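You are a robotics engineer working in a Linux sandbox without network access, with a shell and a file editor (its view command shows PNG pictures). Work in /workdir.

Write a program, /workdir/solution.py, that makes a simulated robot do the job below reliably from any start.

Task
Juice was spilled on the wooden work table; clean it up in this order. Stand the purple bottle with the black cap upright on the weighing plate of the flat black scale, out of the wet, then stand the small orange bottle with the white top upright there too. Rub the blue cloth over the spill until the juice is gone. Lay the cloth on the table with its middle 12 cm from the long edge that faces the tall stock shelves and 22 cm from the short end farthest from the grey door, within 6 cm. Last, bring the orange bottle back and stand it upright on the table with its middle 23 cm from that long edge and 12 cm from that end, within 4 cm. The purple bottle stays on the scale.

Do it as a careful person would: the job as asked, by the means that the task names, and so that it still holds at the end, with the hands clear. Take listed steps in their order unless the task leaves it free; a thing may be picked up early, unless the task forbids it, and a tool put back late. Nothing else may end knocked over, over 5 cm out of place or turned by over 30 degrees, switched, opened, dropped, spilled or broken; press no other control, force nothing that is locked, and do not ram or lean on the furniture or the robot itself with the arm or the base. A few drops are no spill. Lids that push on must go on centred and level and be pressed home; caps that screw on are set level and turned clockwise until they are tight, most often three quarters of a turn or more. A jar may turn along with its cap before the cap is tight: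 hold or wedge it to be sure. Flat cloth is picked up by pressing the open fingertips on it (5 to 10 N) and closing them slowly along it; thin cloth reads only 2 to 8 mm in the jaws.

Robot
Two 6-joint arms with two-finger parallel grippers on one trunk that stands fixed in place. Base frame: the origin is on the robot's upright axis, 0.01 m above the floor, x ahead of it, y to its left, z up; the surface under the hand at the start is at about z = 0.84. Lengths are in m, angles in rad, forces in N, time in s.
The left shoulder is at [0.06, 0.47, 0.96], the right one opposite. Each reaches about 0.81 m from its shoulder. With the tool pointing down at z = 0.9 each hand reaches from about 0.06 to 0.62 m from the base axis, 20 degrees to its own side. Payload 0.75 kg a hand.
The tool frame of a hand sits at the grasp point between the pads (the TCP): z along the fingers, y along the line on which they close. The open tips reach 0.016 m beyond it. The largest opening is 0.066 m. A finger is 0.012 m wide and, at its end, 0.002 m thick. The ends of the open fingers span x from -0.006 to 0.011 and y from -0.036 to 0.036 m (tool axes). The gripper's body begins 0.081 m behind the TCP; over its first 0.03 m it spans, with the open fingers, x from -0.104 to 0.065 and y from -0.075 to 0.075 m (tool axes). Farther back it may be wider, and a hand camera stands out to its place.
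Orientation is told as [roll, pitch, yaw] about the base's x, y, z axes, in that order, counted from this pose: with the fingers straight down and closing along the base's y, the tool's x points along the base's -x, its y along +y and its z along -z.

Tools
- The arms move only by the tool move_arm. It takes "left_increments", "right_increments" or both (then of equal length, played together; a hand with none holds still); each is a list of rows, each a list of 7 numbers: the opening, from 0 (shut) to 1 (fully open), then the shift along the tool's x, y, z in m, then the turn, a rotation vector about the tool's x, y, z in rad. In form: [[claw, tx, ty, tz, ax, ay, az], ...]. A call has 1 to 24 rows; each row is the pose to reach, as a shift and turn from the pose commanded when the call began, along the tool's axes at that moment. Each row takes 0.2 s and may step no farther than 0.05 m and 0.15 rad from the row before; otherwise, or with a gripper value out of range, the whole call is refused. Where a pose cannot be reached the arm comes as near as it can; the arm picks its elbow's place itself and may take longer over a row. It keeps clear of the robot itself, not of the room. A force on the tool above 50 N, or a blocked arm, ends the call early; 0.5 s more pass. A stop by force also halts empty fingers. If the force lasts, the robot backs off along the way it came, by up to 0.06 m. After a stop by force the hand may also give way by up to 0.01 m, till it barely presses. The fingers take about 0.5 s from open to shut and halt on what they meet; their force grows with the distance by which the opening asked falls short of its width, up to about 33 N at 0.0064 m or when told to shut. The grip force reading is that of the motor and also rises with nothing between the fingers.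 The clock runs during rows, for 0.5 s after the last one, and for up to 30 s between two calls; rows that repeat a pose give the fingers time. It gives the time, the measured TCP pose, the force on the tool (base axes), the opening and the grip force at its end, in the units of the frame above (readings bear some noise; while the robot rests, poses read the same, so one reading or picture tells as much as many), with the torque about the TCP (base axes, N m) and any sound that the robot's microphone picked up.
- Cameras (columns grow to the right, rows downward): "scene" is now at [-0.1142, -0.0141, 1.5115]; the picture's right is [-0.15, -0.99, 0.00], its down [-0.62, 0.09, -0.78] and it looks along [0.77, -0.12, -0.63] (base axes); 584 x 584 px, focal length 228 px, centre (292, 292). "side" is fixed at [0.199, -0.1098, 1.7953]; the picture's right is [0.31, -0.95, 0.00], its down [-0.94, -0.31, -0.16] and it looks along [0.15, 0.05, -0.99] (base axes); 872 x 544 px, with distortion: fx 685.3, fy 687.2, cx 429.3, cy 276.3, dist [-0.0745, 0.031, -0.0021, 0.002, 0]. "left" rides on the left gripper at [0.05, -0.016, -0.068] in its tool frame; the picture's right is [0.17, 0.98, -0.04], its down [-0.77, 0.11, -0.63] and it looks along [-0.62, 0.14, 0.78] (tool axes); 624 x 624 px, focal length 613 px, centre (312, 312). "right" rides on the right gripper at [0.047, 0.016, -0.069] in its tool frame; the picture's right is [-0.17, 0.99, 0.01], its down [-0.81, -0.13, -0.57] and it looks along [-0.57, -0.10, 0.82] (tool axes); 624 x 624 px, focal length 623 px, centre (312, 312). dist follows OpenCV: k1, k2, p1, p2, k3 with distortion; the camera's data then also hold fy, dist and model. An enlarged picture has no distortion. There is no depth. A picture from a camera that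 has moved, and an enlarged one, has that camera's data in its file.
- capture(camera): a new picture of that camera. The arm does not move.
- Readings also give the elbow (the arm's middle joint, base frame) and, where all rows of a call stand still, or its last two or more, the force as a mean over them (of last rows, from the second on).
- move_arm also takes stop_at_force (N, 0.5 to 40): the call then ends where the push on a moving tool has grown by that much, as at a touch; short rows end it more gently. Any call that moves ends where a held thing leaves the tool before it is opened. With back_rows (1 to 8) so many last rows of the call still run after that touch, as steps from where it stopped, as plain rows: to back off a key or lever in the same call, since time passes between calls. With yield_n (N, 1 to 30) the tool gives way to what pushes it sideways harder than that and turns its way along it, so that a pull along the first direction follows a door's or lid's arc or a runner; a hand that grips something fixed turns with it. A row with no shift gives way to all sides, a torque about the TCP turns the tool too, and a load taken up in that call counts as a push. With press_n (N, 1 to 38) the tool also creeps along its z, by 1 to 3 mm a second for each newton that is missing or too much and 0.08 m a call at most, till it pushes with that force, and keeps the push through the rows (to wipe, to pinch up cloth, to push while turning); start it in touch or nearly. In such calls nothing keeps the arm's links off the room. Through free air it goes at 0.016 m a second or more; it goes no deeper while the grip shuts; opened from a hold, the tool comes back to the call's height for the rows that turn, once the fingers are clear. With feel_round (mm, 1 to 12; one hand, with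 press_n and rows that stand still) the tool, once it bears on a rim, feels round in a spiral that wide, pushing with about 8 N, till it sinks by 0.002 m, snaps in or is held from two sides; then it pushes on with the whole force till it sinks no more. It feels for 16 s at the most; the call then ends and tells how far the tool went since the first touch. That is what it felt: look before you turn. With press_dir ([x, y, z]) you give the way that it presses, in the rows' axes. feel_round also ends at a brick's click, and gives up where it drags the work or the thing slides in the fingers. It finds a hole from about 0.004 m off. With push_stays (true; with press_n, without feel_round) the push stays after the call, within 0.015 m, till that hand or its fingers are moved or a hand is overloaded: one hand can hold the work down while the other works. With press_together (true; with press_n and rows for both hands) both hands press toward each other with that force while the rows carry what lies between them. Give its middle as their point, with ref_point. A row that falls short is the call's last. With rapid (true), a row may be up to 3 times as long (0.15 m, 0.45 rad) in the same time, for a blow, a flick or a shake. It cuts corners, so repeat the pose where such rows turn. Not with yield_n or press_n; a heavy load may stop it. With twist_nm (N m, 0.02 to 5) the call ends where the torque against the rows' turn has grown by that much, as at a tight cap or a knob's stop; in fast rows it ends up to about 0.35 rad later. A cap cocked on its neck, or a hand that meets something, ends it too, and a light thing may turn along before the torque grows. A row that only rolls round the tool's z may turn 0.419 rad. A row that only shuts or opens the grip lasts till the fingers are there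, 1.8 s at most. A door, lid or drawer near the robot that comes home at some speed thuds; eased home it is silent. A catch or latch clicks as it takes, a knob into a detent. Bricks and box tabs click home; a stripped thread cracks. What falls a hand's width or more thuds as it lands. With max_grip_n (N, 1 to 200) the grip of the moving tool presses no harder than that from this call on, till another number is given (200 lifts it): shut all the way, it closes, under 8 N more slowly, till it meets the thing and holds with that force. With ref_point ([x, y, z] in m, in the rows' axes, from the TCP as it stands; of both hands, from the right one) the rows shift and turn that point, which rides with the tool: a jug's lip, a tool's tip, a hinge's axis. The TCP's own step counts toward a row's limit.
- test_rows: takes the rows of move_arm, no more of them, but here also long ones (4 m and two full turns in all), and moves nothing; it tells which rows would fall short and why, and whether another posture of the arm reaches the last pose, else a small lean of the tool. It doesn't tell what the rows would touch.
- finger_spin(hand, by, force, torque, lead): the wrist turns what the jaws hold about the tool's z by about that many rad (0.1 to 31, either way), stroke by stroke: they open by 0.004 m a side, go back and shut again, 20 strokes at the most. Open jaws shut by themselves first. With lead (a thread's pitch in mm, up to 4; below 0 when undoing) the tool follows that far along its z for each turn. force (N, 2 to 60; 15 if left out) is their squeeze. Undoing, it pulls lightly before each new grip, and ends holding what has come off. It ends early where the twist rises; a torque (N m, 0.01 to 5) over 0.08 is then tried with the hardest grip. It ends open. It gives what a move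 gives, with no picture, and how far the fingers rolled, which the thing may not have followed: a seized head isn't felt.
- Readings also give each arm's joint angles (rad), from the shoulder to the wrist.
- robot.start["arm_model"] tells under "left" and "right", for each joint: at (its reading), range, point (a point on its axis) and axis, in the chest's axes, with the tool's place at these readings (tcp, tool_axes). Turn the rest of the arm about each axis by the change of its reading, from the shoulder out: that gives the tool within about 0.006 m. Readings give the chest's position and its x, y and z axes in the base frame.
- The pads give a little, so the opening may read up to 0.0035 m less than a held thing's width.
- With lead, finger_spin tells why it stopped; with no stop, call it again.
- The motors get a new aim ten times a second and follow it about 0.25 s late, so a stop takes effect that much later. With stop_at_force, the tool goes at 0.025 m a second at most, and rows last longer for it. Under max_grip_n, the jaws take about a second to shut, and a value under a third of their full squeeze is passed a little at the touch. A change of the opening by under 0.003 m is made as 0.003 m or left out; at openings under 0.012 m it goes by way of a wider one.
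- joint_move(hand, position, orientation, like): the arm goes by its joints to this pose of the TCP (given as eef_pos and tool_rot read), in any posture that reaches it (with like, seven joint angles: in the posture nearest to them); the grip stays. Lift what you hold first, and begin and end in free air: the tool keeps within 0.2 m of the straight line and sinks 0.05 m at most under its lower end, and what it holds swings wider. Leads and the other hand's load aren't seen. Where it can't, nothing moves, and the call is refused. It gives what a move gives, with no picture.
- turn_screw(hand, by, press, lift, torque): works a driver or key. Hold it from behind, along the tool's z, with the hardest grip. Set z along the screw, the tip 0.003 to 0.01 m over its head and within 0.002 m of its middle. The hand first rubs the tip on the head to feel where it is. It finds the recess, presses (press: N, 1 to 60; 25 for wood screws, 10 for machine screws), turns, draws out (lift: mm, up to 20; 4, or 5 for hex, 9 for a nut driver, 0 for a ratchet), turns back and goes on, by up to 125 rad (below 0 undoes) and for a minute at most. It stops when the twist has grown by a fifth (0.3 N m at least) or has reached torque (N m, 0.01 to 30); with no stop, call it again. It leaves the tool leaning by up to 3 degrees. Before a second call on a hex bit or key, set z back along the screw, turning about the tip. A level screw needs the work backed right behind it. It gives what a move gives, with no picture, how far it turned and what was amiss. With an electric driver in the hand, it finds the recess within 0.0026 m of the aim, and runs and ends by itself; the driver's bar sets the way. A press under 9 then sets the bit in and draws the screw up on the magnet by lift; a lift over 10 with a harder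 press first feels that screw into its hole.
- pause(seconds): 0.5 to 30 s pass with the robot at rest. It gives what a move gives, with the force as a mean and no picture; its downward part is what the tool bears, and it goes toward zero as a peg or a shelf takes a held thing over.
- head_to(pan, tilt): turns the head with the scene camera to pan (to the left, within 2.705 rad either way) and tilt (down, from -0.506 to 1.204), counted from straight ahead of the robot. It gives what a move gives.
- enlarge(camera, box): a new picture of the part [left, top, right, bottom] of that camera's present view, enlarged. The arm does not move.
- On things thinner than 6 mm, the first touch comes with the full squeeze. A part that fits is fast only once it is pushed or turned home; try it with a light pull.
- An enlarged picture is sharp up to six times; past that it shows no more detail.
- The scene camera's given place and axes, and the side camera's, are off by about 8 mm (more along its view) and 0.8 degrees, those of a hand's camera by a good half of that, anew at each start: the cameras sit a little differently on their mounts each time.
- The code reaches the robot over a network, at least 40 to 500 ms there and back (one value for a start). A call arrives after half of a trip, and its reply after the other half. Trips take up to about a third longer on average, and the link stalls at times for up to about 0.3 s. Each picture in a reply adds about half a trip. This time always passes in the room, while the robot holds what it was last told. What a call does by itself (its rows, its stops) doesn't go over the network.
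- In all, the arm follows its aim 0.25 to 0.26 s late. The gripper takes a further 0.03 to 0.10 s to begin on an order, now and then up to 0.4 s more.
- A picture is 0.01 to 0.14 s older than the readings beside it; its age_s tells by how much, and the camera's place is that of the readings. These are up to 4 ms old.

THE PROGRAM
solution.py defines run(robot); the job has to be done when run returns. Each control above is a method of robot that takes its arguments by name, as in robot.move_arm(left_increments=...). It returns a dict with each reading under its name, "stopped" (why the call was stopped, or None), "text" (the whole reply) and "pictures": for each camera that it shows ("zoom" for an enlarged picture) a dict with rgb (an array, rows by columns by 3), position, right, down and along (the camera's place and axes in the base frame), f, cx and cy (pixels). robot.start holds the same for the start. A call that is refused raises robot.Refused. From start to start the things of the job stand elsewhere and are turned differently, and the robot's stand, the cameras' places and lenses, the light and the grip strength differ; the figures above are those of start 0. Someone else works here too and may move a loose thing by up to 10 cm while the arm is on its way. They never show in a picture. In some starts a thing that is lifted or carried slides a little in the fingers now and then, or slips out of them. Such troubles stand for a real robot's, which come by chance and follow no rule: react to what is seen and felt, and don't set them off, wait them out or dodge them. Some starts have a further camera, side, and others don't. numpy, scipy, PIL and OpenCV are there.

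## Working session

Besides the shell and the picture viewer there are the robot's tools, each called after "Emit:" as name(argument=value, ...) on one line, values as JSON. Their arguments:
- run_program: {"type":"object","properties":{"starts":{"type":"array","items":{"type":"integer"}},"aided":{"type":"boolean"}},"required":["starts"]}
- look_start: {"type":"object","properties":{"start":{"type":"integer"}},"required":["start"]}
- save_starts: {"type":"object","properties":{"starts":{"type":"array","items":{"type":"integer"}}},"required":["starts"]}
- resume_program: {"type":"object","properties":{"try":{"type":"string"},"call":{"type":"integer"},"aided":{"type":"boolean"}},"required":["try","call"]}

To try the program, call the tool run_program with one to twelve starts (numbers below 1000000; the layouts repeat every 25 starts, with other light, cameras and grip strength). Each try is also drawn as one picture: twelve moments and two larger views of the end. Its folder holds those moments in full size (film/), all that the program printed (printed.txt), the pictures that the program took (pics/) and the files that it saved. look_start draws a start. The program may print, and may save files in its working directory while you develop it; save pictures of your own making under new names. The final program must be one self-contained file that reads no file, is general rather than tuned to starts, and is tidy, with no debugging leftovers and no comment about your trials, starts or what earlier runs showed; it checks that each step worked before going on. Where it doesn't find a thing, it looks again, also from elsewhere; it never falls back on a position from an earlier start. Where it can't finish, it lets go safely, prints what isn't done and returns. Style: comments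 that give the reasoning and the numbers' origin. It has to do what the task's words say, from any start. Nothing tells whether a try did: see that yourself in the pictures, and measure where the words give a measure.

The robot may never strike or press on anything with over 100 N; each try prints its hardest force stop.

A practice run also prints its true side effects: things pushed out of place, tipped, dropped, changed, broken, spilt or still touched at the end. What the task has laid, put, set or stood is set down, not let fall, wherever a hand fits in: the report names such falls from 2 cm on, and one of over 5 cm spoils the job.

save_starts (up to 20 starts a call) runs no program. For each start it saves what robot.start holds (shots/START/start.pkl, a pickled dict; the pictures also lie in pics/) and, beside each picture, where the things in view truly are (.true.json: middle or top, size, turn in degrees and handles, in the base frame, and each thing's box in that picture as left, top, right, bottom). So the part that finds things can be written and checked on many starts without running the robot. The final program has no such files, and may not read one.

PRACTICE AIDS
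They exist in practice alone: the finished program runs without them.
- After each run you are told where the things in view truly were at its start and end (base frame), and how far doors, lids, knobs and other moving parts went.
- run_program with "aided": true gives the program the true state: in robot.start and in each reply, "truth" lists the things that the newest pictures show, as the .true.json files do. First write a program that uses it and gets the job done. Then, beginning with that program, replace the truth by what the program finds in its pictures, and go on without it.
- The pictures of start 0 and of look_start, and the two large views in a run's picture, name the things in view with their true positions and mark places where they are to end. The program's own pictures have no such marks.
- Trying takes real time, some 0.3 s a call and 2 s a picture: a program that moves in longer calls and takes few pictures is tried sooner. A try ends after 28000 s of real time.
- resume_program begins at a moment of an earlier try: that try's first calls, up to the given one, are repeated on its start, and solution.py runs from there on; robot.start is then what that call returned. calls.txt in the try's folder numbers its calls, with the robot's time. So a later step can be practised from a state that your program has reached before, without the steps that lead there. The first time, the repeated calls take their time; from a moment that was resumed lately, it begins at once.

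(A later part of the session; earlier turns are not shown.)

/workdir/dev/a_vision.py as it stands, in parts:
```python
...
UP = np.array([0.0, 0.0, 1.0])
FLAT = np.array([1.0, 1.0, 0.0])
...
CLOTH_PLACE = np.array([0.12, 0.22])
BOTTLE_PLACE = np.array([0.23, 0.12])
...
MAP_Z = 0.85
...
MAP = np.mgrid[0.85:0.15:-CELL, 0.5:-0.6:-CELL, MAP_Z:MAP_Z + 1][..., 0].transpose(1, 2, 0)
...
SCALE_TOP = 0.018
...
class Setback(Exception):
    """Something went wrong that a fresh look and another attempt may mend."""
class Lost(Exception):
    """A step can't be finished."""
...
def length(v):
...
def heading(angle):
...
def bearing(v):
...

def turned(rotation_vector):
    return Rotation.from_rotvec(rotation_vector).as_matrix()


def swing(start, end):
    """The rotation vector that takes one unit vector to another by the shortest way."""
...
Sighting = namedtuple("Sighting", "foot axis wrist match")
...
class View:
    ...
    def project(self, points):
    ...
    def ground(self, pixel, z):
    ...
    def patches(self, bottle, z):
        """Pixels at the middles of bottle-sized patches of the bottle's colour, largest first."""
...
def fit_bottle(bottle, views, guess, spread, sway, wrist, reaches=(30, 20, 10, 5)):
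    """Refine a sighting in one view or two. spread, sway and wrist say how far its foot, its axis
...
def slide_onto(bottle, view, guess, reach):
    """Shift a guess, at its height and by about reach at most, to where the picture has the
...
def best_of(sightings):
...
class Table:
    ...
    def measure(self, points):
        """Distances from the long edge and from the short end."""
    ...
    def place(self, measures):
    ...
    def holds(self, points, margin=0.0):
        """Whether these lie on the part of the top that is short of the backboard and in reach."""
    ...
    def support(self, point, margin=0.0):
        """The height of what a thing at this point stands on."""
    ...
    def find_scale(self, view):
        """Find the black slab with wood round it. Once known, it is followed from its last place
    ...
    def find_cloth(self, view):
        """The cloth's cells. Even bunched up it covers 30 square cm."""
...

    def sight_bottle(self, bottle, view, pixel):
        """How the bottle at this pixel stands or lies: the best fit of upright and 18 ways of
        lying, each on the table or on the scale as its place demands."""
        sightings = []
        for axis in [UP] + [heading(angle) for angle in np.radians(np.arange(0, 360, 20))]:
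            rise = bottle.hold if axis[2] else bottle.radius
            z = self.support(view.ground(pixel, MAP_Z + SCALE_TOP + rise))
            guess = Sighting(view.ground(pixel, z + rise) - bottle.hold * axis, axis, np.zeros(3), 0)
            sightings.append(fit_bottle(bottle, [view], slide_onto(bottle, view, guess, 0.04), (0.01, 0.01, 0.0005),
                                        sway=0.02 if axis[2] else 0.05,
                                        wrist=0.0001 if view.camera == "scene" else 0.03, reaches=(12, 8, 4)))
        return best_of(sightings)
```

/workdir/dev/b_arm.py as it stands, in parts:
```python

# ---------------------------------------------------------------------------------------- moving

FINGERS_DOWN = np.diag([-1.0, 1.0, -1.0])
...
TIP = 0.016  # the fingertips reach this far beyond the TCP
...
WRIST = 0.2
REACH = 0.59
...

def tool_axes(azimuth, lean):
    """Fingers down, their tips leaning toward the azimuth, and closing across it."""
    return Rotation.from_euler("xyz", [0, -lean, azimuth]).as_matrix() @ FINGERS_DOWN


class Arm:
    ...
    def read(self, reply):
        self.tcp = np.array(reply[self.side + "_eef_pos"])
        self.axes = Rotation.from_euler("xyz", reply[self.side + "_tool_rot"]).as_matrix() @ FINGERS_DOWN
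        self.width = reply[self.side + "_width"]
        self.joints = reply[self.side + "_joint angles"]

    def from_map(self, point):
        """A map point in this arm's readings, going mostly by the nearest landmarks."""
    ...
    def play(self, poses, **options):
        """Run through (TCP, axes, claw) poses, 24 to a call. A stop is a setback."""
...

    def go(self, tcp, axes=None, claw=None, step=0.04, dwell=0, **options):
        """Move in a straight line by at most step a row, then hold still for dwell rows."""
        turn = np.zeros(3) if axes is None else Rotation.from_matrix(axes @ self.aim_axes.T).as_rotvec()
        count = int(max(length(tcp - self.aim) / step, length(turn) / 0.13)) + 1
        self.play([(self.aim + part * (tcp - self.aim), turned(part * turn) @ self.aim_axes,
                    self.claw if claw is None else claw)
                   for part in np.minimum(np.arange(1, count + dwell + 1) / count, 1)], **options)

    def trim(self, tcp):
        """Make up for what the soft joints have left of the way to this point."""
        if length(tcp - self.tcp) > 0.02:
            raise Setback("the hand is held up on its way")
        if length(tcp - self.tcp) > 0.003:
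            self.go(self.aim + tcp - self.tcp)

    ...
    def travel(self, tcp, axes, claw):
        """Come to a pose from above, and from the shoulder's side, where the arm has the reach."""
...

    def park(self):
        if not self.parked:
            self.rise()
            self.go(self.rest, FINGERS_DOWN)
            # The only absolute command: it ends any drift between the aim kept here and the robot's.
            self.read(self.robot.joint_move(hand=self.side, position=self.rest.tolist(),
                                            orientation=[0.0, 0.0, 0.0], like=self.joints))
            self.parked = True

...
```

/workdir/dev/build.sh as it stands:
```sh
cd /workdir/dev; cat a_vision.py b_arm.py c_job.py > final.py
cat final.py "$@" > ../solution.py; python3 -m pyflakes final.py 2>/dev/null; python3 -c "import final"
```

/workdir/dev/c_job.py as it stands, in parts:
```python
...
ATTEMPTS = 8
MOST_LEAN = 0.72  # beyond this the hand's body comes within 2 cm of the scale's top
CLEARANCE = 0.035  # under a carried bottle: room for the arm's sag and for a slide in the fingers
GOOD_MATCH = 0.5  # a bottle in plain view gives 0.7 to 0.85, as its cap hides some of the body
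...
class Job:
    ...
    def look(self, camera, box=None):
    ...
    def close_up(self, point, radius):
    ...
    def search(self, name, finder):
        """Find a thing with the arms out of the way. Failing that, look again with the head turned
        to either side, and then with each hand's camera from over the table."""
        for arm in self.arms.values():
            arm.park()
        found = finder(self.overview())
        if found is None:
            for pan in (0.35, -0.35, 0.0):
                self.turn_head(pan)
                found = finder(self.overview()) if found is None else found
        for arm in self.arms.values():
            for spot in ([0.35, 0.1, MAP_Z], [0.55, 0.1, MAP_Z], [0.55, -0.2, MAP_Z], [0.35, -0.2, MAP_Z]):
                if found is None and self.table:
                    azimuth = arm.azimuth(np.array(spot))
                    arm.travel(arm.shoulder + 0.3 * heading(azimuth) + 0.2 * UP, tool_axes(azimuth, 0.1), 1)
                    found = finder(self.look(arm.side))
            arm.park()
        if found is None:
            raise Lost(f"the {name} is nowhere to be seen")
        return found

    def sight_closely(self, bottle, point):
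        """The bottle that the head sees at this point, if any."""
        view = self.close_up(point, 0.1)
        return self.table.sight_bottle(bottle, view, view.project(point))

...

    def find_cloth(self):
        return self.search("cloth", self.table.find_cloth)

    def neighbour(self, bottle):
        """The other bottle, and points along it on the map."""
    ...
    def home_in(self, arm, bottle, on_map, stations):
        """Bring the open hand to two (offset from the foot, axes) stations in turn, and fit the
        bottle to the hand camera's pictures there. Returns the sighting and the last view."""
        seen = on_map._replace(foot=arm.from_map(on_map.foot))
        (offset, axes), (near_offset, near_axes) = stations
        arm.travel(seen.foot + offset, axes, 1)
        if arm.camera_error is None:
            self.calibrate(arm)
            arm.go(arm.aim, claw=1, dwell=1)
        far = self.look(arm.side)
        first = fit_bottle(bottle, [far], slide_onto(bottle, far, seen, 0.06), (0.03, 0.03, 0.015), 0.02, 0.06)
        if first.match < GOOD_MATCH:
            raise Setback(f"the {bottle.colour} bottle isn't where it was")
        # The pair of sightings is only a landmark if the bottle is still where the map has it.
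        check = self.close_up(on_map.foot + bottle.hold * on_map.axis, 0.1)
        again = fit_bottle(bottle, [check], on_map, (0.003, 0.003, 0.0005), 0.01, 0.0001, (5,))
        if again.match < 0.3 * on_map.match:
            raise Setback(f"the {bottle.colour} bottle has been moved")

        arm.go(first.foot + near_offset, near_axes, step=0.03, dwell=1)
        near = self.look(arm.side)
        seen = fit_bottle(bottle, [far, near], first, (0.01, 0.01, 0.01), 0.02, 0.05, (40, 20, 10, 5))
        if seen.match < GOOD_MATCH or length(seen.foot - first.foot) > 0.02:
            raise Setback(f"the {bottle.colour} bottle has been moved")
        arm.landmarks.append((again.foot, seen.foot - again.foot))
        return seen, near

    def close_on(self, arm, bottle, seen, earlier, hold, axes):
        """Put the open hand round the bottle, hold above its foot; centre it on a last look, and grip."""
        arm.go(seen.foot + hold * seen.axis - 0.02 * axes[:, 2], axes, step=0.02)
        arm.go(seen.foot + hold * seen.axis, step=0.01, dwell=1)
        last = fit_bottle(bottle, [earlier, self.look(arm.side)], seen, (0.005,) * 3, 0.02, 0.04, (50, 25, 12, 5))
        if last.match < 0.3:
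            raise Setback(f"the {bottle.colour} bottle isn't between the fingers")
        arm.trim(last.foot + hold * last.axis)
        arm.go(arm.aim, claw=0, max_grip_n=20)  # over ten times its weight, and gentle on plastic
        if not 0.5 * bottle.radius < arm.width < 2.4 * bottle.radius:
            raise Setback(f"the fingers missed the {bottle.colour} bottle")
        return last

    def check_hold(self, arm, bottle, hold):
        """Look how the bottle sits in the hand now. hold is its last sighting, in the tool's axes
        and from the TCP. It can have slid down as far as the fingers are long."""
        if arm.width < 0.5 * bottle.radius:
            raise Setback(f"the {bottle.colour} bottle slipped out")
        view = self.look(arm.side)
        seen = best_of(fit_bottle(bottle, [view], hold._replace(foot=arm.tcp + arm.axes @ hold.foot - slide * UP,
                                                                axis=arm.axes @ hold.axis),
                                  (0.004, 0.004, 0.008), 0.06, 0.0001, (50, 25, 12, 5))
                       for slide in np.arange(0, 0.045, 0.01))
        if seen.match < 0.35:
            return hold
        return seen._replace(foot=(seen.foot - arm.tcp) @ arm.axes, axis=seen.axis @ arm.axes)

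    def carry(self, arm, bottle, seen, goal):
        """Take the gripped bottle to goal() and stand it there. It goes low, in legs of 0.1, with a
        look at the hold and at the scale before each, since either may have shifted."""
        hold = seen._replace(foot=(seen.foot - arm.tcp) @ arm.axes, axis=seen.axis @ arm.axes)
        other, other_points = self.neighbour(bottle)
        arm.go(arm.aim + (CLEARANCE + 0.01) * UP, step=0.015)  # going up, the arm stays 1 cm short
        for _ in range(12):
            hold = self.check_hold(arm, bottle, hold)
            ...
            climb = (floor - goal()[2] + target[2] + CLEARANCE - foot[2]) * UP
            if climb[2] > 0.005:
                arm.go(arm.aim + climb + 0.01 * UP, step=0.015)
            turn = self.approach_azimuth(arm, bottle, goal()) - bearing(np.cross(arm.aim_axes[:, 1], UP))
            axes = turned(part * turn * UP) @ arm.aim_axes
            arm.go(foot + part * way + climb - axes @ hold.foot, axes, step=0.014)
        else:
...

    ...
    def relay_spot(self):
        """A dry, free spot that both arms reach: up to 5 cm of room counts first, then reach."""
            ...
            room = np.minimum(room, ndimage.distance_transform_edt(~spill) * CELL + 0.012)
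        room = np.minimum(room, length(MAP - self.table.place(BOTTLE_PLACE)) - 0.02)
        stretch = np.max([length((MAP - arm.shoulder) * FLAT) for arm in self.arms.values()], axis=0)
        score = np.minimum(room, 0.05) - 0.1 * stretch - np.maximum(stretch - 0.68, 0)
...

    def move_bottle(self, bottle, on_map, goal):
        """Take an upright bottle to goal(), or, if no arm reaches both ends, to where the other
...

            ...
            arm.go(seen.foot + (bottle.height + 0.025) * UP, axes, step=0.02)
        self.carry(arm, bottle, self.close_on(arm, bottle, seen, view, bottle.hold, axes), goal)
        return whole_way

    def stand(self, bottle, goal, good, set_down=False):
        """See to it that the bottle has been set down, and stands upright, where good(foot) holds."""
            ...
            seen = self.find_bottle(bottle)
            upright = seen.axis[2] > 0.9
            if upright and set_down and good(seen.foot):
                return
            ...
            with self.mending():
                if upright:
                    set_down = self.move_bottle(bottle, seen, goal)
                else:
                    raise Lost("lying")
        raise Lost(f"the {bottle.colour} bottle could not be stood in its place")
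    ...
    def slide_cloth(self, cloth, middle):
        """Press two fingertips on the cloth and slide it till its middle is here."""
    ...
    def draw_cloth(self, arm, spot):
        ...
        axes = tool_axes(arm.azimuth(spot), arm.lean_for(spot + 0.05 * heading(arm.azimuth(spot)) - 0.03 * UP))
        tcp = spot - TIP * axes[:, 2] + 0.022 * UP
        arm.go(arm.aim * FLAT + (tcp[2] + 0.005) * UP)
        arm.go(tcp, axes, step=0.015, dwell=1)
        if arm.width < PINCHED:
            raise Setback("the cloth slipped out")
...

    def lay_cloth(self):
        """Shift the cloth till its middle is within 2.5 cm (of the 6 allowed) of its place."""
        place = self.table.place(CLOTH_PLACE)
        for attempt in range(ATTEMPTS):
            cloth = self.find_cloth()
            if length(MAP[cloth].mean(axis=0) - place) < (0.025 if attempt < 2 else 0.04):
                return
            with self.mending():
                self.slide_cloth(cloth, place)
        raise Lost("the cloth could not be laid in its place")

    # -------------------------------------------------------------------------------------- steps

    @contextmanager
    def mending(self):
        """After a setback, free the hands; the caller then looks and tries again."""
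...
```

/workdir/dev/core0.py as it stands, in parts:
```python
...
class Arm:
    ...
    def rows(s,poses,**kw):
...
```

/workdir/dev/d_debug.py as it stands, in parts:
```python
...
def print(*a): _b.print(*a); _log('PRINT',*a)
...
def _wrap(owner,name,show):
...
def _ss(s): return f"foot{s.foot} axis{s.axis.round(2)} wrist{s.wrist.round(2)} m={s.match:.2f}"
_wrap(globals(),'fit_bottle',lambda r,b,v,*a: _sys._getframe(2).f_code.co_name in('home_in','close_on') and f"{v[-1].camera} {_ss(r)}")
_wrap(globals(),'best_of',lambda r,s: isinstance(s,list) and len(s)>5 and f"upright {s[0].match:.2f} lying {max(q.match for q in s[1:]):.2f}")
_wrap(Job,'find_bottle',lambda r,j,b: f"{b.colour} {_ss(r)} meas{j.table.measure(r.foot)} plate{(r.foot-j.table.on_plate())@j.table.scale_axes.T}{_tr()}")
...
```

View /workdir/runs/010_start3/film.png

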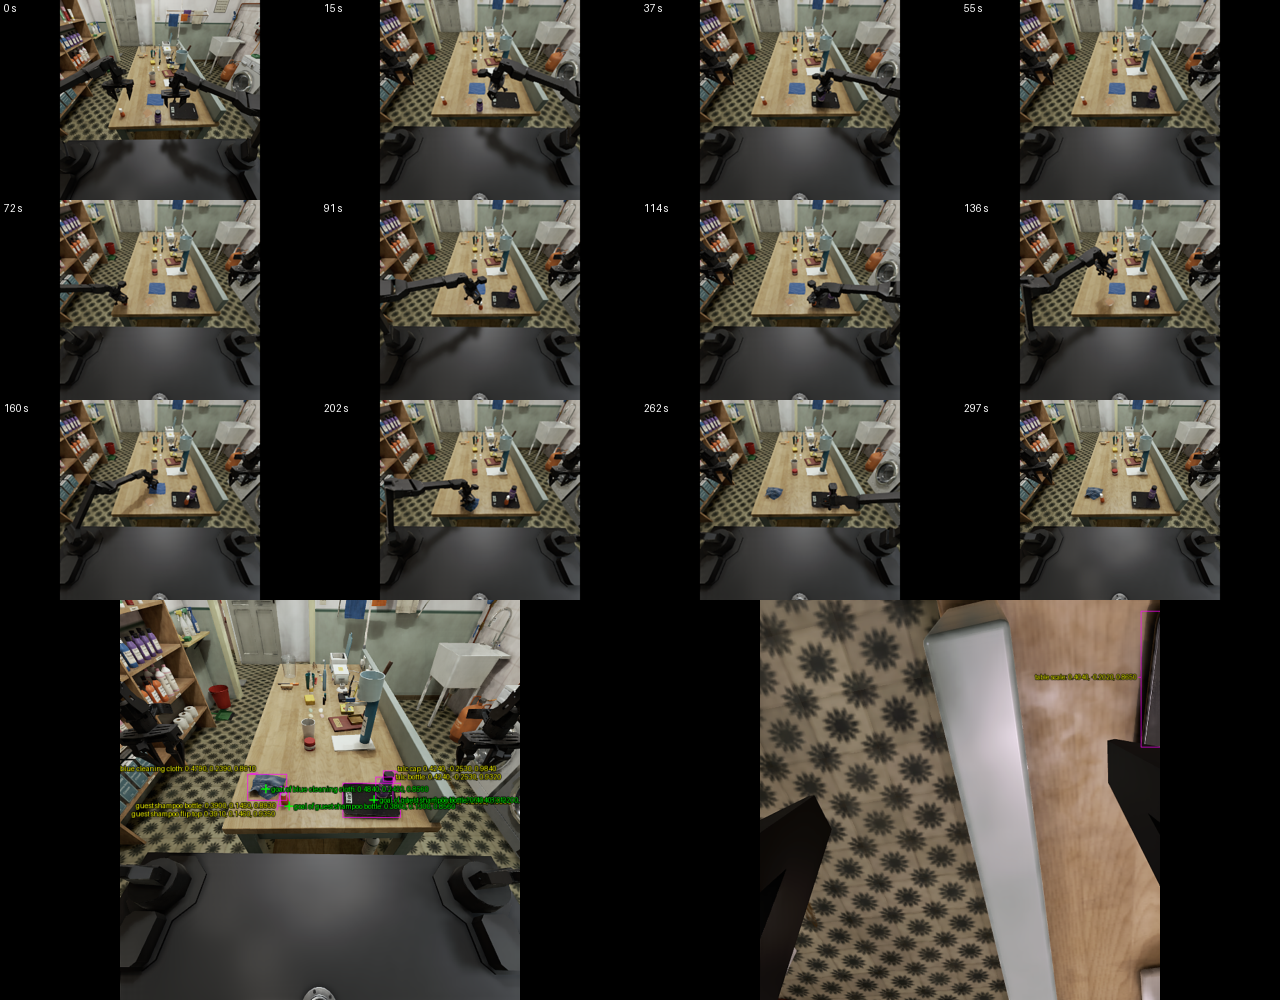

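```bash
cd /workdir; grep ' \.mv' runs/010_start3/out.txt | sed -e 's/ P\[.*C\[[^ ]* [^ ]*//' | cut -c1-120 | sed -n '1,32p;85,175p'
```

```text
   2.0 .mv l park<free_hands<survey 7 [0.324 0.44  1.117] w 0.0661   
   3.8 .mv r rise<let_go<free_hands 1 [ 0.276 -0.09   1.069] w 0.0661   
   6.3 .mv r park<free_hands<survey 9 [ 0.324 -0.44   1.115] w 0.0661   
  15.2 .mv r travel<home_in<move_bottle 10 [ 0.276 -0.079  1.064] w 0.0661   
  16.2 .mv r travel<home_in<move_bottle 2 [ 0.284 -0.064  1.038] w 0.0661   
  17.7 .mv r calibrate<home_in<move_bottle 3 [ 0.284 -0.063  1.038] w 0.0259   
  19.3 .mv r calibrate<home_in<move_bottle 3 [ 0.284 -0.064  1.035] w 0.05   
  20.8 .mv r home_in<move_bottle<stand 2 [ 0.285 -0.063  1.034] w 0.0661   
  22.6 .mv r home_in<move_bottle<stand 3 [ 0.294 -0.035  1.005] w 0.0661   
  23.9 .mv r move_bottle<stand<clear_purple 2 [0.309 0.001 0.993] w 0.0661   
  25.3 .mv r close_on<move_bottle<stand 4 [0.309 0.001 0.935] w 0.0661   
  26.6 .mv r close_on<move_bottle<stand 3 [0.309 0.003 0.914] w 0.0661   
  28.3 .mv r close_on<move_bottle<stand 1 [0.308 0.002 0.911] w 0.0463   
  29.7 .mv r carry<move_bottle<stand 4 [0.308 0.001 0.941] w 0.0463   
  31.6 .mv r carry<move_bottle<stand 2 [0.308 0.002 0.957] w 0.0463   
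  33.7 .mv r carry<move_bottle<stand 7 [ 0.345 -0.081  0.946] w 0.0463   
  36.4 .mv r carry<move_bottle<stand 7 [ 0.386 -0.164  0.949] w 0.0463   
  39.3 .mv r carry<move_bottle<stand 7 [ 0.424 -0.252  0.949] w 0.0463   
  41.4 .mv r set_down<carry<move_bottle 3 [ 0.423 -0.255  0.934] w 0.0463   
  43.6 .mv r touch_down<set_down<carry 8 [ 0.424 -0.254  0.93 ] w 0.0463   
  45.1 .mv r touch_down<set_down<carry 4 [ 0.424 -0.254  0.93 ] w 0.0463   
  45.9 .mv r set_down<carry<move_bottle 1 [ 0.424 -0.254  0.93 ] w 0.0463   
  47.6 .mv r work_fingers<set_down<carry 5 [ 0.424 -0.255  0.929] w 0.0661   
  49.4 .mv r set_down<carry<move_bottle 6 [ 0.392 -0.273  1.055] w 0.0661   
  50.2 .mv r rise<park<search 1 [ 0.392 -0.273  1.06 ] w 0.0661   
  51.9 .mv r park<search<find_bottle 5 [ 0.326 -0.437  1.121] w 0.0661   
  57.8 .mv l travel<home_in<move_bottle 5 [0.261 0.353 1.068] w 0.0661   
  59.2 .mv l travel<home_in<move_bottle 4 [0.299 0.331 0.982] w 0.0661   
  60.7 .mv l calibrate<home_in<move_bottle 3 [0.299 0.331 0.981] w 0.0259   
  62.4 .mv l calibrate<home_in<move_bottle 3 [0.299 0.331 0.981] w 0.05   
  63.8 .mv l home_in<move_bottle<stand 2 [0.299 0.331 0.981] w 0.0661   
  65.6 .mv l home_in<move_bottle<stand 3 [0.317 0.304 0.931] w 0.0661   
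 164.8 .mv l touch_down<land_on_cloth<pinch_cloth 8 [0.519 0.037 0.875] w 0.0661   
 166.3 .mv l touch_down<land_on_cloth<pinch_cloth 4 [0.519 0.037 0.875] w 0.0661   
 174.5 .mv l work_fingers<pinch_cloth<wipe 22 [0.52  0.034 0.875] w 0.002   
 175.6 .mv l pinch_cloth<wipe<run 2 [0.515 0.039 0.879] w 0.002   
 176.4 .mv l draw_cloth<wipe<run 1 [0.515 0.039 0.88 ] w 0.002   
 179.1 .mv l draw_cloth<wipe<run 10 [0.393 0.076 0.873] w 0.002   
 181.3 .mv l touch_down<wipe<run 8 [0.393 0.076 0.871] w 0.002   
 182.7 .mv l touch_down<wipe<run 4 [0.393 0.076 0.871] w 0.002   
 188.2 .mv l rub<wipe<run 24 [0.379 0.106 0.871] w 0.002   
 193.6 .mv l rub<wipe<run 24 [0.418 0.04  0.87 ] w 0.002   
 197.1 .mv l rub<wipe<run 14 [0.394 0.08  0.871] w 0.002   
 202.5 .mv l rub<wipe<run 24 [0.352 0.093 0.871] w 0.002   
 207.9 .mv l rub<wipe<run 24 [0.371 0.05  0.871] w 0.002   
 212.6 .mv l rub<wipe<run 20 [0.381 0.065 0.871] w 0.002   
 218.0 .mv l rub<wipe<run 24 [0.379 0.106 0.871] w 0.002   
 223.5 .mv l rub<wipe<run 24 [0.418 0.04  0.871] w 0.002   
 226.9 .mv l rub<wipe<run 14 [0.394 0.08  0.871] w 0.002   
 227.7 .mv l draw_cloth<wipe<run 1 [0.387 0.079 0.884] w 0.002   
 231.2 .mv l draw_cloth<wipe<run 14 [0.386 0.254 0.886] w 0.002   
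 232.5 .mv l draw_cloth<wipe<run 1 [0.387 0.255 0.889] w 0.002   
 234.7 .mv l draw_cloth<wipe<run 8 [0.475 0.243 0.892] w 0.002   
 237.0 .mv l touch_down<wipe<run 8 [0.479 0.242 0.877] w 0.002   
 238.4 .mv l touch_down<wipe<run 4 [0.479 0.242 0.872] w 0.002   
 239.9 .mv l touch_down<wipe<run 4 [0.479 0.242 0.872] w 0.002   
 247.8 .mv l work_fingers<wipe<run 11 [0.476 0.237 0.874] w 0.0583   
 249.2 .mv l wipe<run<run 4 [0.475 0.244 0.9  ] w 0.0592   
 250.7 .mv l rise<park<search 4 [0.479 0.242 1.059] w 0.0592   
 252.7 .mv l park<search<find_cloth 7 [0.324 0.438 1.117] w 0.0592   
 257.1 .mv r travel<home_in<move_bottle 6 [ 0.246 -0.238  1.068] w 0.0661   
 258.3 .mv r travel<home_in<move_bottle 3 [ 0.266 -0.209  1.004] w 0.0661   
 260.3 .mv r home_in<move_bottle<stand 4 [ 0.304 -0.206  0.953] w 0.0661   
 261.8 .mv r close_on<move_bottle<stand 3 [ 0.347 -0.207  0.922] w 0.0661   
 263.2 .mv r close_on<move_bottle<stand 4 [ 0.358 -0.206  0.905] w 0.0661   
 264.4 .mv r trim<close_on<move_bottle 1 [ 0.36  -0.208  0.901] w 0.0661   
 266.4 .mv r close_on<move_bottle<stand 1 [ 0.361 -0.208  0.9  ] w 0.032   
 267.9 .mv r carry<move_bottle<stand 4 [ 0.361 -0.208  0.933] w 0.032   
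 270.4 .mv r carry<move_bottle<stand 7 [ 0.369 -0.123  0.928] w 0.032   
 273.5 .mv r carry<move_bottle<stand 7 [ 0.377 -0.035  0.927] w 0.0317   
 275.9 .mv r carry<move_bottle<stand 7 [0.382 0.051 0.912] w 0.0317   
 278.4 .mv r carry<move_bottle<stand 7 [0.389 0.137 0.909] w 0.0317   
 280.1 .mv r set_down<carry<move_bottle 3 [0.388 0.14  0.891] w 0.0317   
 282.3 .mv r touch_down<set_down<carry 8 [0.39  0.143 0.884] w 0.0317   
 283.8 .mv r touch_down<set_down<carry 4 [0.39  0.143 0.884] w 0.0317   
 284.6 .mv r set_down<carry<move_bottle 1 [0.39  0.143 0.884] w 0.0317   
 286.3 .mv r work_fingers<set_down<carry 5 [0.389 0.14  0.88 ] w 0.0655   
 288.1 .mv r set_down<carry<move_bottle 6 [0.373 0.11  0.978] w 0.0655   
 289.3 .mv r rise<park<search 2 [0.37  0.104 1.038] w 0.0655   
 292.7 .mv r park<search<find_bottle 14 [ 0.322 -0.437  1.117] w 0.0655   
```

```bash
cd /workdir; cat dev/ds.py dev/mont.py dev/kin.py; python3 dev/mont.py runs/010_start3 'scene:(close_up<film|close_up<home_in)' 400 3
```

```text
import pickle,glob,numpy as np,cv2
def runs(pat='00[89]'):
    for d in sorted(glob.glob(f'/workdir/runs/{pat}_*')):
        try: yield d.split('/')[-1],pickle.load(open(d+'/log.pkl','rb'))
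        except FileNotFoundError: pass
def mont(ims,n,S=None,fn='/workdir/dev/o.png'):
    if S: ims=[cv2.resize(i,(S,int(S*i.shape[0]/i.shape[1])),interpolation=cv2.INTER_AREA) for i in ims]
    ims=[np.dstack([i]*3) if i.ndim==2 else i for i in ims]
    ims=list(ims)
    while len(ims)%n: ims.append(ims[0]*0)
    cv2.imwrite(fn,np.vstack([np.hstack(ims[i:i+n]) for i in range(0,len(ims),n)])[:,:,::-1])
def lab(im,t):
    im=np.ascontiguousarray(im); cv2.putText(im,t,(4,14),0,0.5,(255,255,0),1); return im
import sys,pickle,cv2,numpy as np,re
run=sys.argv[1]; pat=sys.argv[2] if len(sys.argv)>2 else '.'; S=int(sys.argv[3]) if len(sys.argv)>3 else 390; n=int(sys.argv[4]) if len(sys.argv)>4 else 4
ims=[]
for r in run.split(','):
  import glob
  for d in sorted(glob.glob(f'runs/{r}_*')):
    for i,e in enumerate(pickle.load(open(d+'/log.pkl','rb'))):
        if not re.search(pat,e['cam']+':'+e['tag']): continue
        im=cv2.resize(e['pic']['rgb'][:,:,::-1],(S,S),interpolation=cv2.INTER_AREA); cv2.putText(im,f"{d[5:]} {i} {e['tag']}",(4,14),0,0.45,(0,255,255),1); ims.append(im)
while len(ims)%n: ims.append(ims[0]*0)
cv2.imwrite('dev/o.png',np.vstack([np.hstack(ims[i:i+n]) for i in range(0,len(ims),n)]))
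import pickle,numpy as np
from scipy.spatial.transform import Rotation as Rot
d=pickle.load(open('shots/0/start.pkl','rb'))
m=d['arm_model']['left']
def fk(q):
    P=[np.array(p) for p in m['point']]+[np.array(m['tcp'])]; A=[np.array(a) for a in m['axis']]; R=np.array(m['tool_axes']).T
    for i in range(7):
        if not np.any(A[i]): continue
        Q=Rot.from_rotvec(A[i]*(q[i]-m['at'][i])).as_matrix()
        for j in range(i+1,8): P[j]=P[i]+Q@(P[j]-P[i])
        for j in range(i+1,7): A[j]=Q@A[j]
        R=Q@R
    return P,R
for e in [0.035,0.1,0.2,0.3,0.4,0.5,0.6,0.8,1.0,1.45,3.1]:
    P,R=fk([0,0,0,e,0,0,0]); print(e,np.linalg.norm(P[5]-P[1]).round(4),np.round(P[3],3),np.round(P[5],3),np.round(P[7],3),R.round(2).tolist())Traceback (most recent call last):
  File "/workdir/dev/mont.py", line 11, in <module>
    cv2.imwrite('dev/o.png',np.vstack([np.hstack(ims[i:i+n]) for i in range(0,len(ims),n)]))
                            ~~~~~~~~~^^^^^^^^^^^^^^^^^^^^^^^^^^^^^^^^^^^^^^^^^^^^^^^^^^^^^^
    return _nx.concatenate(arrs, 0, dtype=dtype, casting=casting)
           ~~~~~~~~~~~~~~~^^^^^^^^^^^^^^^^^^^^^^^^^^^^^^^^^^^^^^^
ValueError: need at least one array to concatenate
```

```bash
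cd /workdir; python3 - <<'E'
import pickle
d=pickle.load(open('shots/0/start.pkl','rb'))
for s in('left','right'):
    m=d['arm_model'][s]; print(m['range'],m['at'])
E
python3 dev/mont.py 010 'scene:(close_up<film|close_up<home_in)' 400 4
```

```text
[[-3.05433, 3.05433], [-1.81514, 1.22173], [0.0, 0.0], [0.03491, 3.10669], [-3.05433, 3.05433], [-1.8326, 2.19911], [-3.05433, 3.05433]] [0.86935, 0.0857, 0.0, 1.44985, -0.00087, 1.62036, 0.86865]
[[-3.05433, 3.05433], [-1.81514, 1.22173], [0.0, 0.0], [0.03491, 3.10669], [-3.05433, 3.05433], [-1.8326, 2.19911], [-3.05433, 3.05433]] [0.88645, 0.1967, 0.0, 1.30202, -0.00052, 1.65649, 0.88523]
```

View /workdir/dev/o.png

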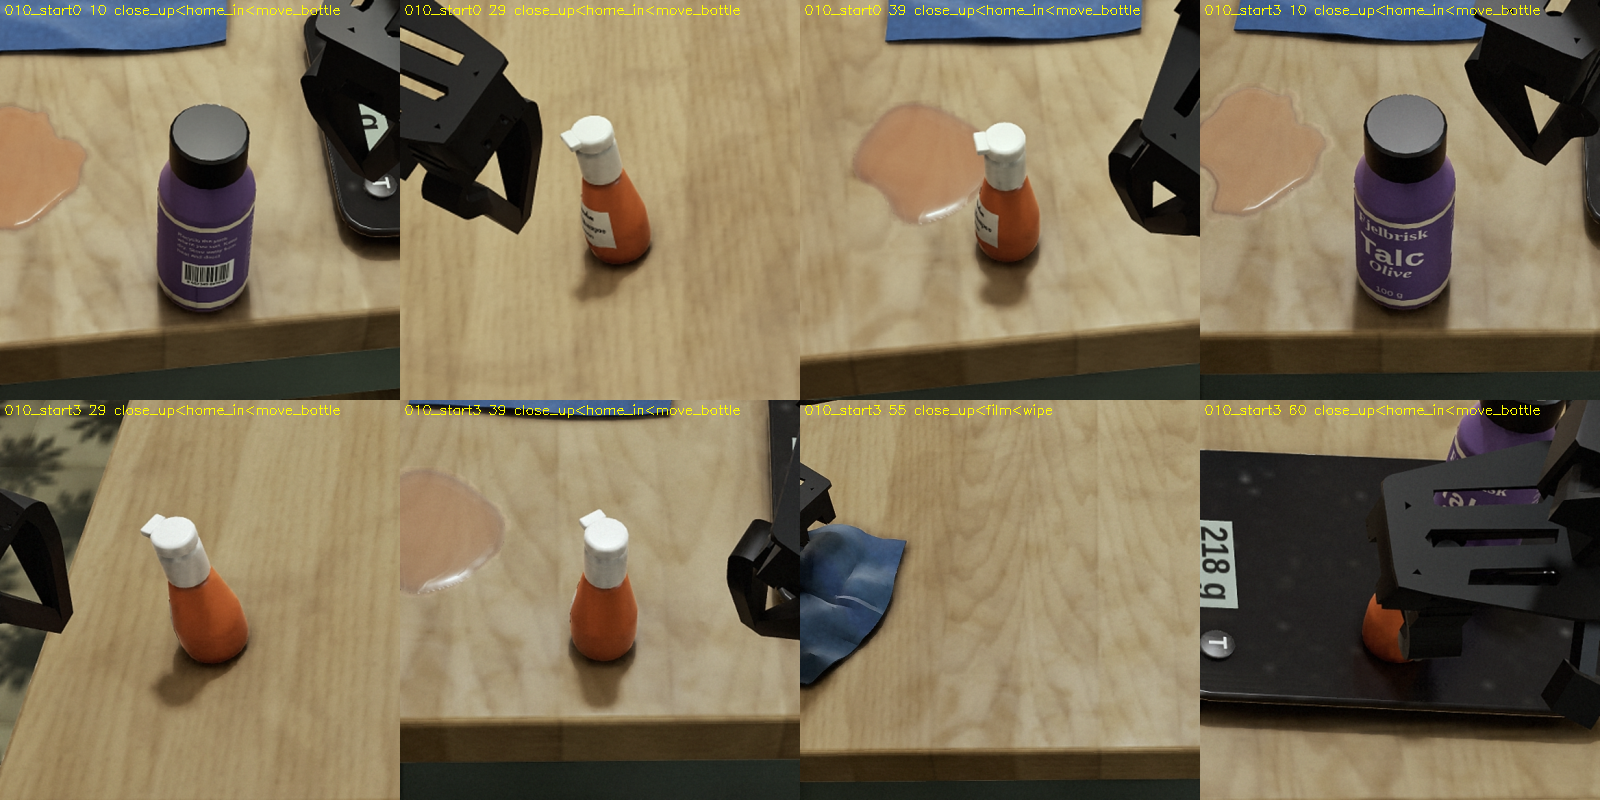

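```bash
cd /workdir/dev; python3 - <<'E'
import re
def sub(fn,old,new):
    s=open(fn).read(); assert s.count(old)==1,(fn,old,s.count(old)); open(fn,'w').write(s.replace(old,new))

# ---- vision: hypotheses are returned, so that a second camera can decide between them
s=open('a_vision.py').read()
i=s.index("    def sight_bottle(")
s=s[:i]+'''    def sight_bottle(self, bottle, view, pixel, axis):
        """Fit the bottle at this pixel with about this axis, on the table or on the scale as its
        place demands."""
        rise = bottle.hold if upright(axis) else bottle.radius
        z = self.support(view.ground(pixel, MAP_Z + SCALE_TOP + rise))
        guess = Sighting(view.ground(pixel, z + rise) - bottle.hold * axis, axis, np.zeros(3), 0)
        reach, wrist = (0.04, 0.0001) if view.camera == "scene" else (0.08, 0.03)
        return fit_bottle(bottle, [view], slide_onto(bottle, view, guess, reach), (0.01, 0.01, 0.0005),
                          0.02 if upright(axis) else 0.05, wrist, (12, 8, 4))

    def postures(self, bottle, view, pixel):
        """Two readings of the bottle at this pixel: upright, and the best of 18 ways of lying."""
        return [self.sight_bottle(bottle, view, pixel, UP),
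                best_of(self.sight_bottle(bottle, view, pixel, heading(angle))
                        for angle in np.radians(np.arange(0, 360, 20)))]
'''
open('a_vision.py','w').write(s)
sub('a_vision.py','''def turned(rotation_vector):''','''def upright(axis):
    return axis[2] > 0.9


def turned(rotation_vector):''')

# ---- arm
sub('b_arm.py','''    def trim(self, tcp):''','''    def glide(self, tcp, axes):
        """Go level at the height of this pose, at 7 cm a second, after any climb to it. Friction
        keeps the hand 2 cm under its aim where the shoulder has to lift, as on any way inward,
        and 7 mm under it elsewhere."""
        inward = length((tcp - self.shoulder) * FLAT) < length((self.aim - self.shoulder) * FLAT)
        tcp = tcp + (0.02 if inward else 0.007) * UP
        if tcp[2] > self.aim[2] + 0.005:
            self.go(self.aim * FLAT + (tcp[2] + 0.005) * UP, step=0.015)
        self.go(tcp, axes, step=0.014)

    def trim(self, tcp):''')
sub('b_arm.py','''    def park(self):
        if not self.parked:''','''    def face(self, point):
        """From the resting place, turn the hand's camera toward the point."""
        self.rise()
        self.go(self.rest, tool_axes(bearing(point - self.rest), 0.1), 1, dwell=1)

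    def park(self):
        if not self.parked:''')

# ---- job
sub('c_job.py','''CLEARANCE = 0.035  # under a carried bottle: room for the arm's sag and for a slide in the fingers''',
'''CLEARANCE = 0.025  # under a carried bottle: enough for the heights' errors, and a harmless fall''')
sub('c_job.py','''            for spot in ([0.35, 0.1, MAP_Z], [0.55, 0.1, MAP_Z], [0.55, -0.2, MAP_Z], [0.35, -0.2, MAP_Z]):
                if found is None and self.table:
                    azimuth = arm.azimuth(np.array(spot))
                    arm.travel(arm.shoulder + 0.3 * heading(azimuth) + 0.2 * UP, tool_axes(azimuth, 0.1), 1)
                    found = finder(self.look(arm.side))''','''            for ahead in (0.4, 0.7):
                if found is None and self.table:
                    arm.face(np.array([ahead, 0, MAP_Z]))
                    found = finder(self.look(arm.side))''')
s=open('c_job.py').read()
i=s.index("    def sight_closely("); j=s.index("    def find_cloth(self):")
s=s[:i]+'''    def posture(self, bottle, readings):
        """Choose between the upright and the lying reading. To one camera, a bottle that lies
        pointing away looks much like one that stands; in doubt a hand looks from the side."""
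        matches = np.array([seen.match for seen in readings])
        if np.ptp(matches) < 0.1:
            waist = readings[0].foot + bottle.hold * UP
            arm = min(self.arms.values(), key=lambda arm: length(waist - arm.rest))
            arm.face(waist)
            view = self.look(arm.side)
            arm.park()
            matches += [self.table.sight_bottle(bottle, view, view.project(waist), seen.axis).match
                        for seen in readings]
        return readings[matches.argmax()]

    def find_bottle(self, bottle):
        def finder(view):
            if view.camera == "scene":
                self.table.find_scale(view)
            pixels = [pixel for pixel in view.patches(bottle, MAP_Z)
                      if self.table.holds(view.ground(pixel, MAP_Z + bottle.radius), 0.02)]
            for pixel in pixels[:3]:
                point = view.ground(pixel, MAP_Z + bottle.hold)
                close = self.close_up(point, 0.1) if view.camera == "scene" else view
                readings = self.table.postures(bottle, close, close.project(point))
                if best_of(readings).match > GOOD_MATCH:
                    return self.posture(bottle, readings)
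            return None

        self.bottles[bottle.colour] = self.search(bottle.colour + " bottle", finder)
        return self.bottles[bottle.colour]

'''+s[j:]
open('c_job.py','w').write(s)
sub('c_job.py','''        # The pair of sightings is only a landmark if the bottle is still where the map has it.
        check = self.close_up(on_map.foot + bottle.hold * on_map.axis, 0.1)
        again = fit_bottle(bottle, [check], on_map, (0.003, 0.003, 0.0005), 0.01, 0.0001, (5,))
        if again.match < 0.3 * on_map.match:
            raise Setback(f"the {bottle.colour} bottle has been moved")
''','''        # The two sightings only make a landmark if the head still sees the bottle in its place. If
        # it doesn't, either the hand hides it, and earlier landmarks agree, or it has been moved.
        check = self.close_up(on_map.foot + bottle.hold * on_map.axis, 0.1)
        again = fit_bottle(bottle, [check], on_map, (0.003, 0.003, 0.0005), 0.01, 0.0001, (5,))
        in_place = again.match > 0.7 * on_map.match
        if not in_place and not (arm.landmarks and length(first.foot - seen.foot) < 0.02):
            raise Setback(f"the {bottle.colour} bottle has been moved")
''')
sub('c_job.py','''        arm.landmarks.append((again.foot, seen.foot - again.foot))
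''','''        if in_place:
            arm.landmarks.append((again.foot, seen.foot - again.foot))
''')
s=open('c_job.py').read()
i=s.index("    def close_on("); j=s.index("    def check_hold(")
s=s[:i]+'''    def close_on(self, arm, bottle, seen, earlier, offset, axes):
        """Put the open hand round the bottle, at this offset from its foot, centre it on a last
        look, and grip. Returns the hold: the bottle's sighting in the tool's axes, from the TCP."""
        arm.go(seen.foot + offset - 0.02 * axes[:, 2], axes, step=0.02)
        arm.go(seen.foot + offset, step=0.01, dwell=1)
        last = fit_bottle(bottle, [earlier, self.look(arm.side)], seen, (0.005,) * 3, 0.02, 0.04, (50, 25, 12, 5))
        if last.match < 0.3:
            raise Setback(f"the {bottle.colour} bottle isn't between the fingers")
        arm.trim(last.foot + offset)
        arm.go(arm.aim, claw=0, max_grip_n=20)  # over ten times its weight, and gentle on plastic
        if not 0.5 * bottle.radius < arm.width < 2.4 * bottle.radius:
            raise Setback(f"the fingers missed the {bottle.colour} bottle")
        return last._replace(foot=(last.foot - arm.tcp) @ arm.axes, axis=last.axis @ arm.axes)

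'''+s[j:]
open('c_job.py','w').write(s)
sub('c_job.py','''        """Look how the bottle sits in the hand now. hold is its last sighting, in the tool's axes
        and from the TCP. It can have slid down as far as the fingers are long."""''','''        """Look how the bottle sits in the hand now; it can have slid down by some centimetres."""''')
sub('c_job.py','''    def carry(self, arm, bottle, seen, goal):''','''    def carry(self, arm, bottle, hold, goal):''')
sub('c_job.py','''        hold = seen._replace(foot=(seen.foot - arm.tcp) @ arm.axes, axis=seen.axis @ arm.axes)
        other, other_points = self.neighbour(bottle)
        arm.go(arm.aim + (CLEARANCE + 0.01) * UP, step=0.015)  # going up, the arm stays 1 cm short
''','''        other, other_points = self.neighbour(bottle)
        arm.go(arm.aim + (CLEARANCE + 0.02) * UP, step=0.015)  # going up, the arm stays 2 cm short
''')
sub('c_job.py','''            if climb[2] > 0.005:
                arm.go(arm.aim + climb + 0.01 * UP, step=0.015)
''','')
sub('c_job.py','''            arm.go(foot + part * way + climb - axes @ hold.foot, axes, step=0.014)''','''            arm.glide(foot + part * way + climb - axes @ hold.foot, axes)''')
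sub('c_job.py','''        room = np.minimum(room, length(MAP - self.table.place(BOTTLE_PLACE)) - 0.02)
''','''        room = np.minimum(room, self.table.measure(MAP).min(axis=2) - 0.025)  # and an edge needs more
        room = np.minimum(room, length(MAP - self.table.place(BOTTLE_PLACE)) - 0.02)  # not yet its turn
''')
sub('c_job.py','''self.close_on(arm, bottle, seen, view, bottle.hold, axes), goal)
        return whole_way
''','''self.close_on(arm, bottle, seen, view, bottle.hold * UP, axes), goal)
        return whole_way

    def raise_bottle(self, bottle, on_map):
        """Stand a fallen bottle up on a free spot. It is taken at its shoulder, the fingers slanting
        by 0.45 toward its foot, so that the hand is still clear of the table after a quarter turn."""
        axes = tool_axes(bearing(on_map.axis), -0.45)
        shoulder = 0.68 * bottle.height
        wrist = on_map.foot + shoulder * on_map.axis - WRIST * axes[:, 2]
        arm = min(self.arms.values(), key=lambda arm: length(wrist - arm.shoulder)
                  + (on_map.axis @ heading(arm.azimuth(wrist)) < -0.95))  # the wrist rolls to 2.8
        if length(wrist - arm.shoulder) > REACH + 0.01:
            raise Lost(f"the {bottle.colour} bottle lies out of reach")
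        inward = -heading(arm.azimuth(wrist))
        stations = [(bottle.hold * on_map.axis + up * (UP + 0.2 * inward), axes) for up in (0.1, 0.055)]
        seen, view = self.home_in(arm, bottle, on_map, stations)
        offset = shoulder * seen.axis * FLAT + (TIP + 0.008 - bottle.radius) * UP  # tips off the table
        hold = self.close_on(arm, bottle, seen, view, offset, tool_axes(bearing(seen.axis), -0.45))
        arm.park()
        target = arm.from_map(self.relay_spot())
        axes = tool_axes(arm.azimuth(target), np.pi / 2 - 0.45)
        arm.travel(target + 2 * CLEARANCE * UP - axes @ hold.foot, axes, 0)
        self.set_down(arm, bottle, self.check_hold(arm, bottle, hold), target)
''')
sub('c_job.py','''            upright = seen.axis[2] > 0.9
            if upright and set_down and good(seen.foot):''','''            if set_down and upright(seen.axis) and good(seen.foot):''')
sub('c_job.py','''                if upright:
                    set_down = self.move_bottle(bottle, seen, goal)
                else:
                    raise Lost("lying")''','''                if upright(seen.axis):
                    set_down = self.move_bottle(bottle, seen, goal)
                else:
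                    self.raise_bottle(bottle, seen)''')
sub('c_job.py','''        tcp = spot - TIP * axes[:, 2] + 0.022 * UP
        arm.go(arm.aim * FLAT + (tcp[2] + 0.005) * UP)
        arm.go(tcp, axes, step=0.015, dwell=1)
''','''        arm.glide(spot - TIP * axes[:, 2] + 0.015 * UP, axes)
''')
sub('d_debug.py',"""_wrap(globals(),'best_of',lambda r,s: isinstance(s,list) and len(s)>5 and f"upright {s[0].match:.2f} lying {max(q.match for q in s[1:]):.2f}")""",
"""_wrap(Table,'postures',lambda r,*a: f"upright {r[0].match:.2f} lying {r[1].match:.2f}")
_wrap(Table,'sight_bottle',lambda r,t,b,v,*a: _sys._getframe(2).f_code.co_name=='posture' and f"{v.camera} {_ss(r)}")""")
E
cat > /workdir/dev/ed.py <<'E'
def sub(fn,old,new):
    fn='/workdir/dev/'+fn
    s=open(fn).read(); assert s.count(old)==1,(fn,old,s.count(old)); open(fn,'w').write(s.replace(old,new))
def span(fn,a,b,new):
    fn='/workdir/dev/'+fn
    s=open(fn).read(); i=s.index(a); j=s.index(b,i+1) if b else len(s); open(fn,'w').write(s[:i]+new+s[j:])
E
```

```text
(no output)
```

```bash
cd /workdir/dev; python3 - <<'E'
from ed import *
span('c_job.py',"    def raise_bottle(","    def stand(",'''    def raise_bottle(self, bottle, on_map):
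        """Stand a fallen bottle up on a free spot. It is taken below its neck, the fingers slanting
        toward its foot, so that the hand is still clear of the table after a quarter turn."""
        slant, neck = 0.45, 0.68 * bottle.height
        wrist = on_map.foot + neck * on_map.axis - WRIST * tool_axes(bearing(on_map.axis), -slant)[:, 2]
        arm = min(self.arms.values(), key=lambda arm: length(wrist - arm.shoulder))
        if length(wrist - arm.shoulder) > REACH + 0.01:
            raise Lost(f"the {bottle.colour} bottle lies out of reach")
        spot, azimuth = self.relay_spot(), arm.azimuth(wrist)
        # The wrist rolls by 3 at most; the closing jaws turn the bottle by what is missing.
        axes = tool_axes(azimuth + np.clip(bearing(on_map.axis @ turned(azimuth * UP)), -2.8, 2.8), -slant)
        seen, view = self.home_in(arm, bottle, on_map, [
            (bottle.hold * on_map.axis + up * (UP - 0.2 * heading(azimuth)), axes) for up in (0.1, 0.055)])
        offset = neck * seen.axis * FLAT + (TIP + 0.008 - bottle.radius) * UP  # the tips stay off the table
        hold = self.close_on(arm, bottle, seen, view, offset, axes)
        in_line = turned(swing(hold.axis, np.array([-np.cos(slant), 0, -np.sin(slant)])))
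        hold = hold._replace(foot=in_line @ hold.foot, axis=in_line @ hold.axis)
        target = arm.from_map(spot)
        axes = tool_axes(arm.azimuth(target), np.pi / 2 - slant)
        arm.travel(target + 2 * CLEARANCE * UP - axes @ hold.foot, axes, 0)
        self.set_down(arm, bottle, self.check_hold(arm, bottle, hold), target)

''')
span('b_arm.py',"    def go(self","    def glide(",'''    def angles(self, tcp, axes):
        """Roll, pitch and yaw of a pose, the yaw within the half turn that the wrist can roll."""
        yaw = self.azimuth(tcp) * UP
        return Rotation.from_matrix(turned(-yaw) @ axes @ FINGERS_DOWN).as_euler("xyz") + yaw

    def go(self, tcp, axes=None, claw=None, step=0.04, dwell=0, **options):
        """Move in a straight line by at most step a row, then hold still for dwell rows."""
        angles = self.angles(self.aim, self.aim_axes)
        turn = np.zeros(3) if axes is None else self.angles(tcp, axes) - angles
        count = int(max(length(tcp - self.aim) / step, abs(turn).sum() / 0.14)) + 1
        self.play([(self.aim + part * (tcp - self.aim), oriented(angles + part * turn),
                    self.claw if claw is None else claw)
                   for part in np.minimum(np.arange(1, count + dwell + 1) / count, 1)], **options)

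''')
sub('b_arm.py','''def tool_axes(azimuth, lean):
    """Fingers down, their tips leaning toward the azimuth, and closing across it."""
    return Rotation.from_euler("xyz", [0, -lean, azimuth]).as_matrix() @ FINGERS_DOWN
''','''def oriented(angles):
    """The tool's axes (columns) at this roll, pitch and yaw."""
    return Rotation.from_euler("xyz", angles).as_matrix() @ FINGERS_DOWN


def tool_axes(azimuth, lean):
    """Fingers down, their tips leaning toward the azimuth, and closing across it."""
    return oriented([0, -lean, azimuth])
''')
sub('b_arm.py','''Rotation.from_euler("xyz", reply[self.side + "_tool_rot"]).as_matrix() @ FINGERS_DOWN''','''oriented(reply[self.side + "_tool_rot"])''')
span('c_job.py',"    def lay_cloth(","    # ------",'''    def lay_cloth(self):
        """Shift the cloth till its middle is within 2.5 cm (of the 6 allowed) of its place, and no
        corner lies where the orange bottle is to stand."""
        place = self.table.place(CLOTH_PLACE)
        for attempt in range(ATTEMPTS):
            cloth = self.find_cloth()
            if (length(MAP[cloth].mean(axis=0) - place) < (0.025 if attempt < 2 else 0.04)
                    and length(MAP[cloth] - self.table.place(BOTTLE_PLACE)).min() > 0.03):
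                return
            with self.mending():
                self.slide_cloth(cloth, place)
        raise Lost("the cloth could not be laid in its place")

''')
E
sh build.sh d_debug.py
```

```text
(no output)
```

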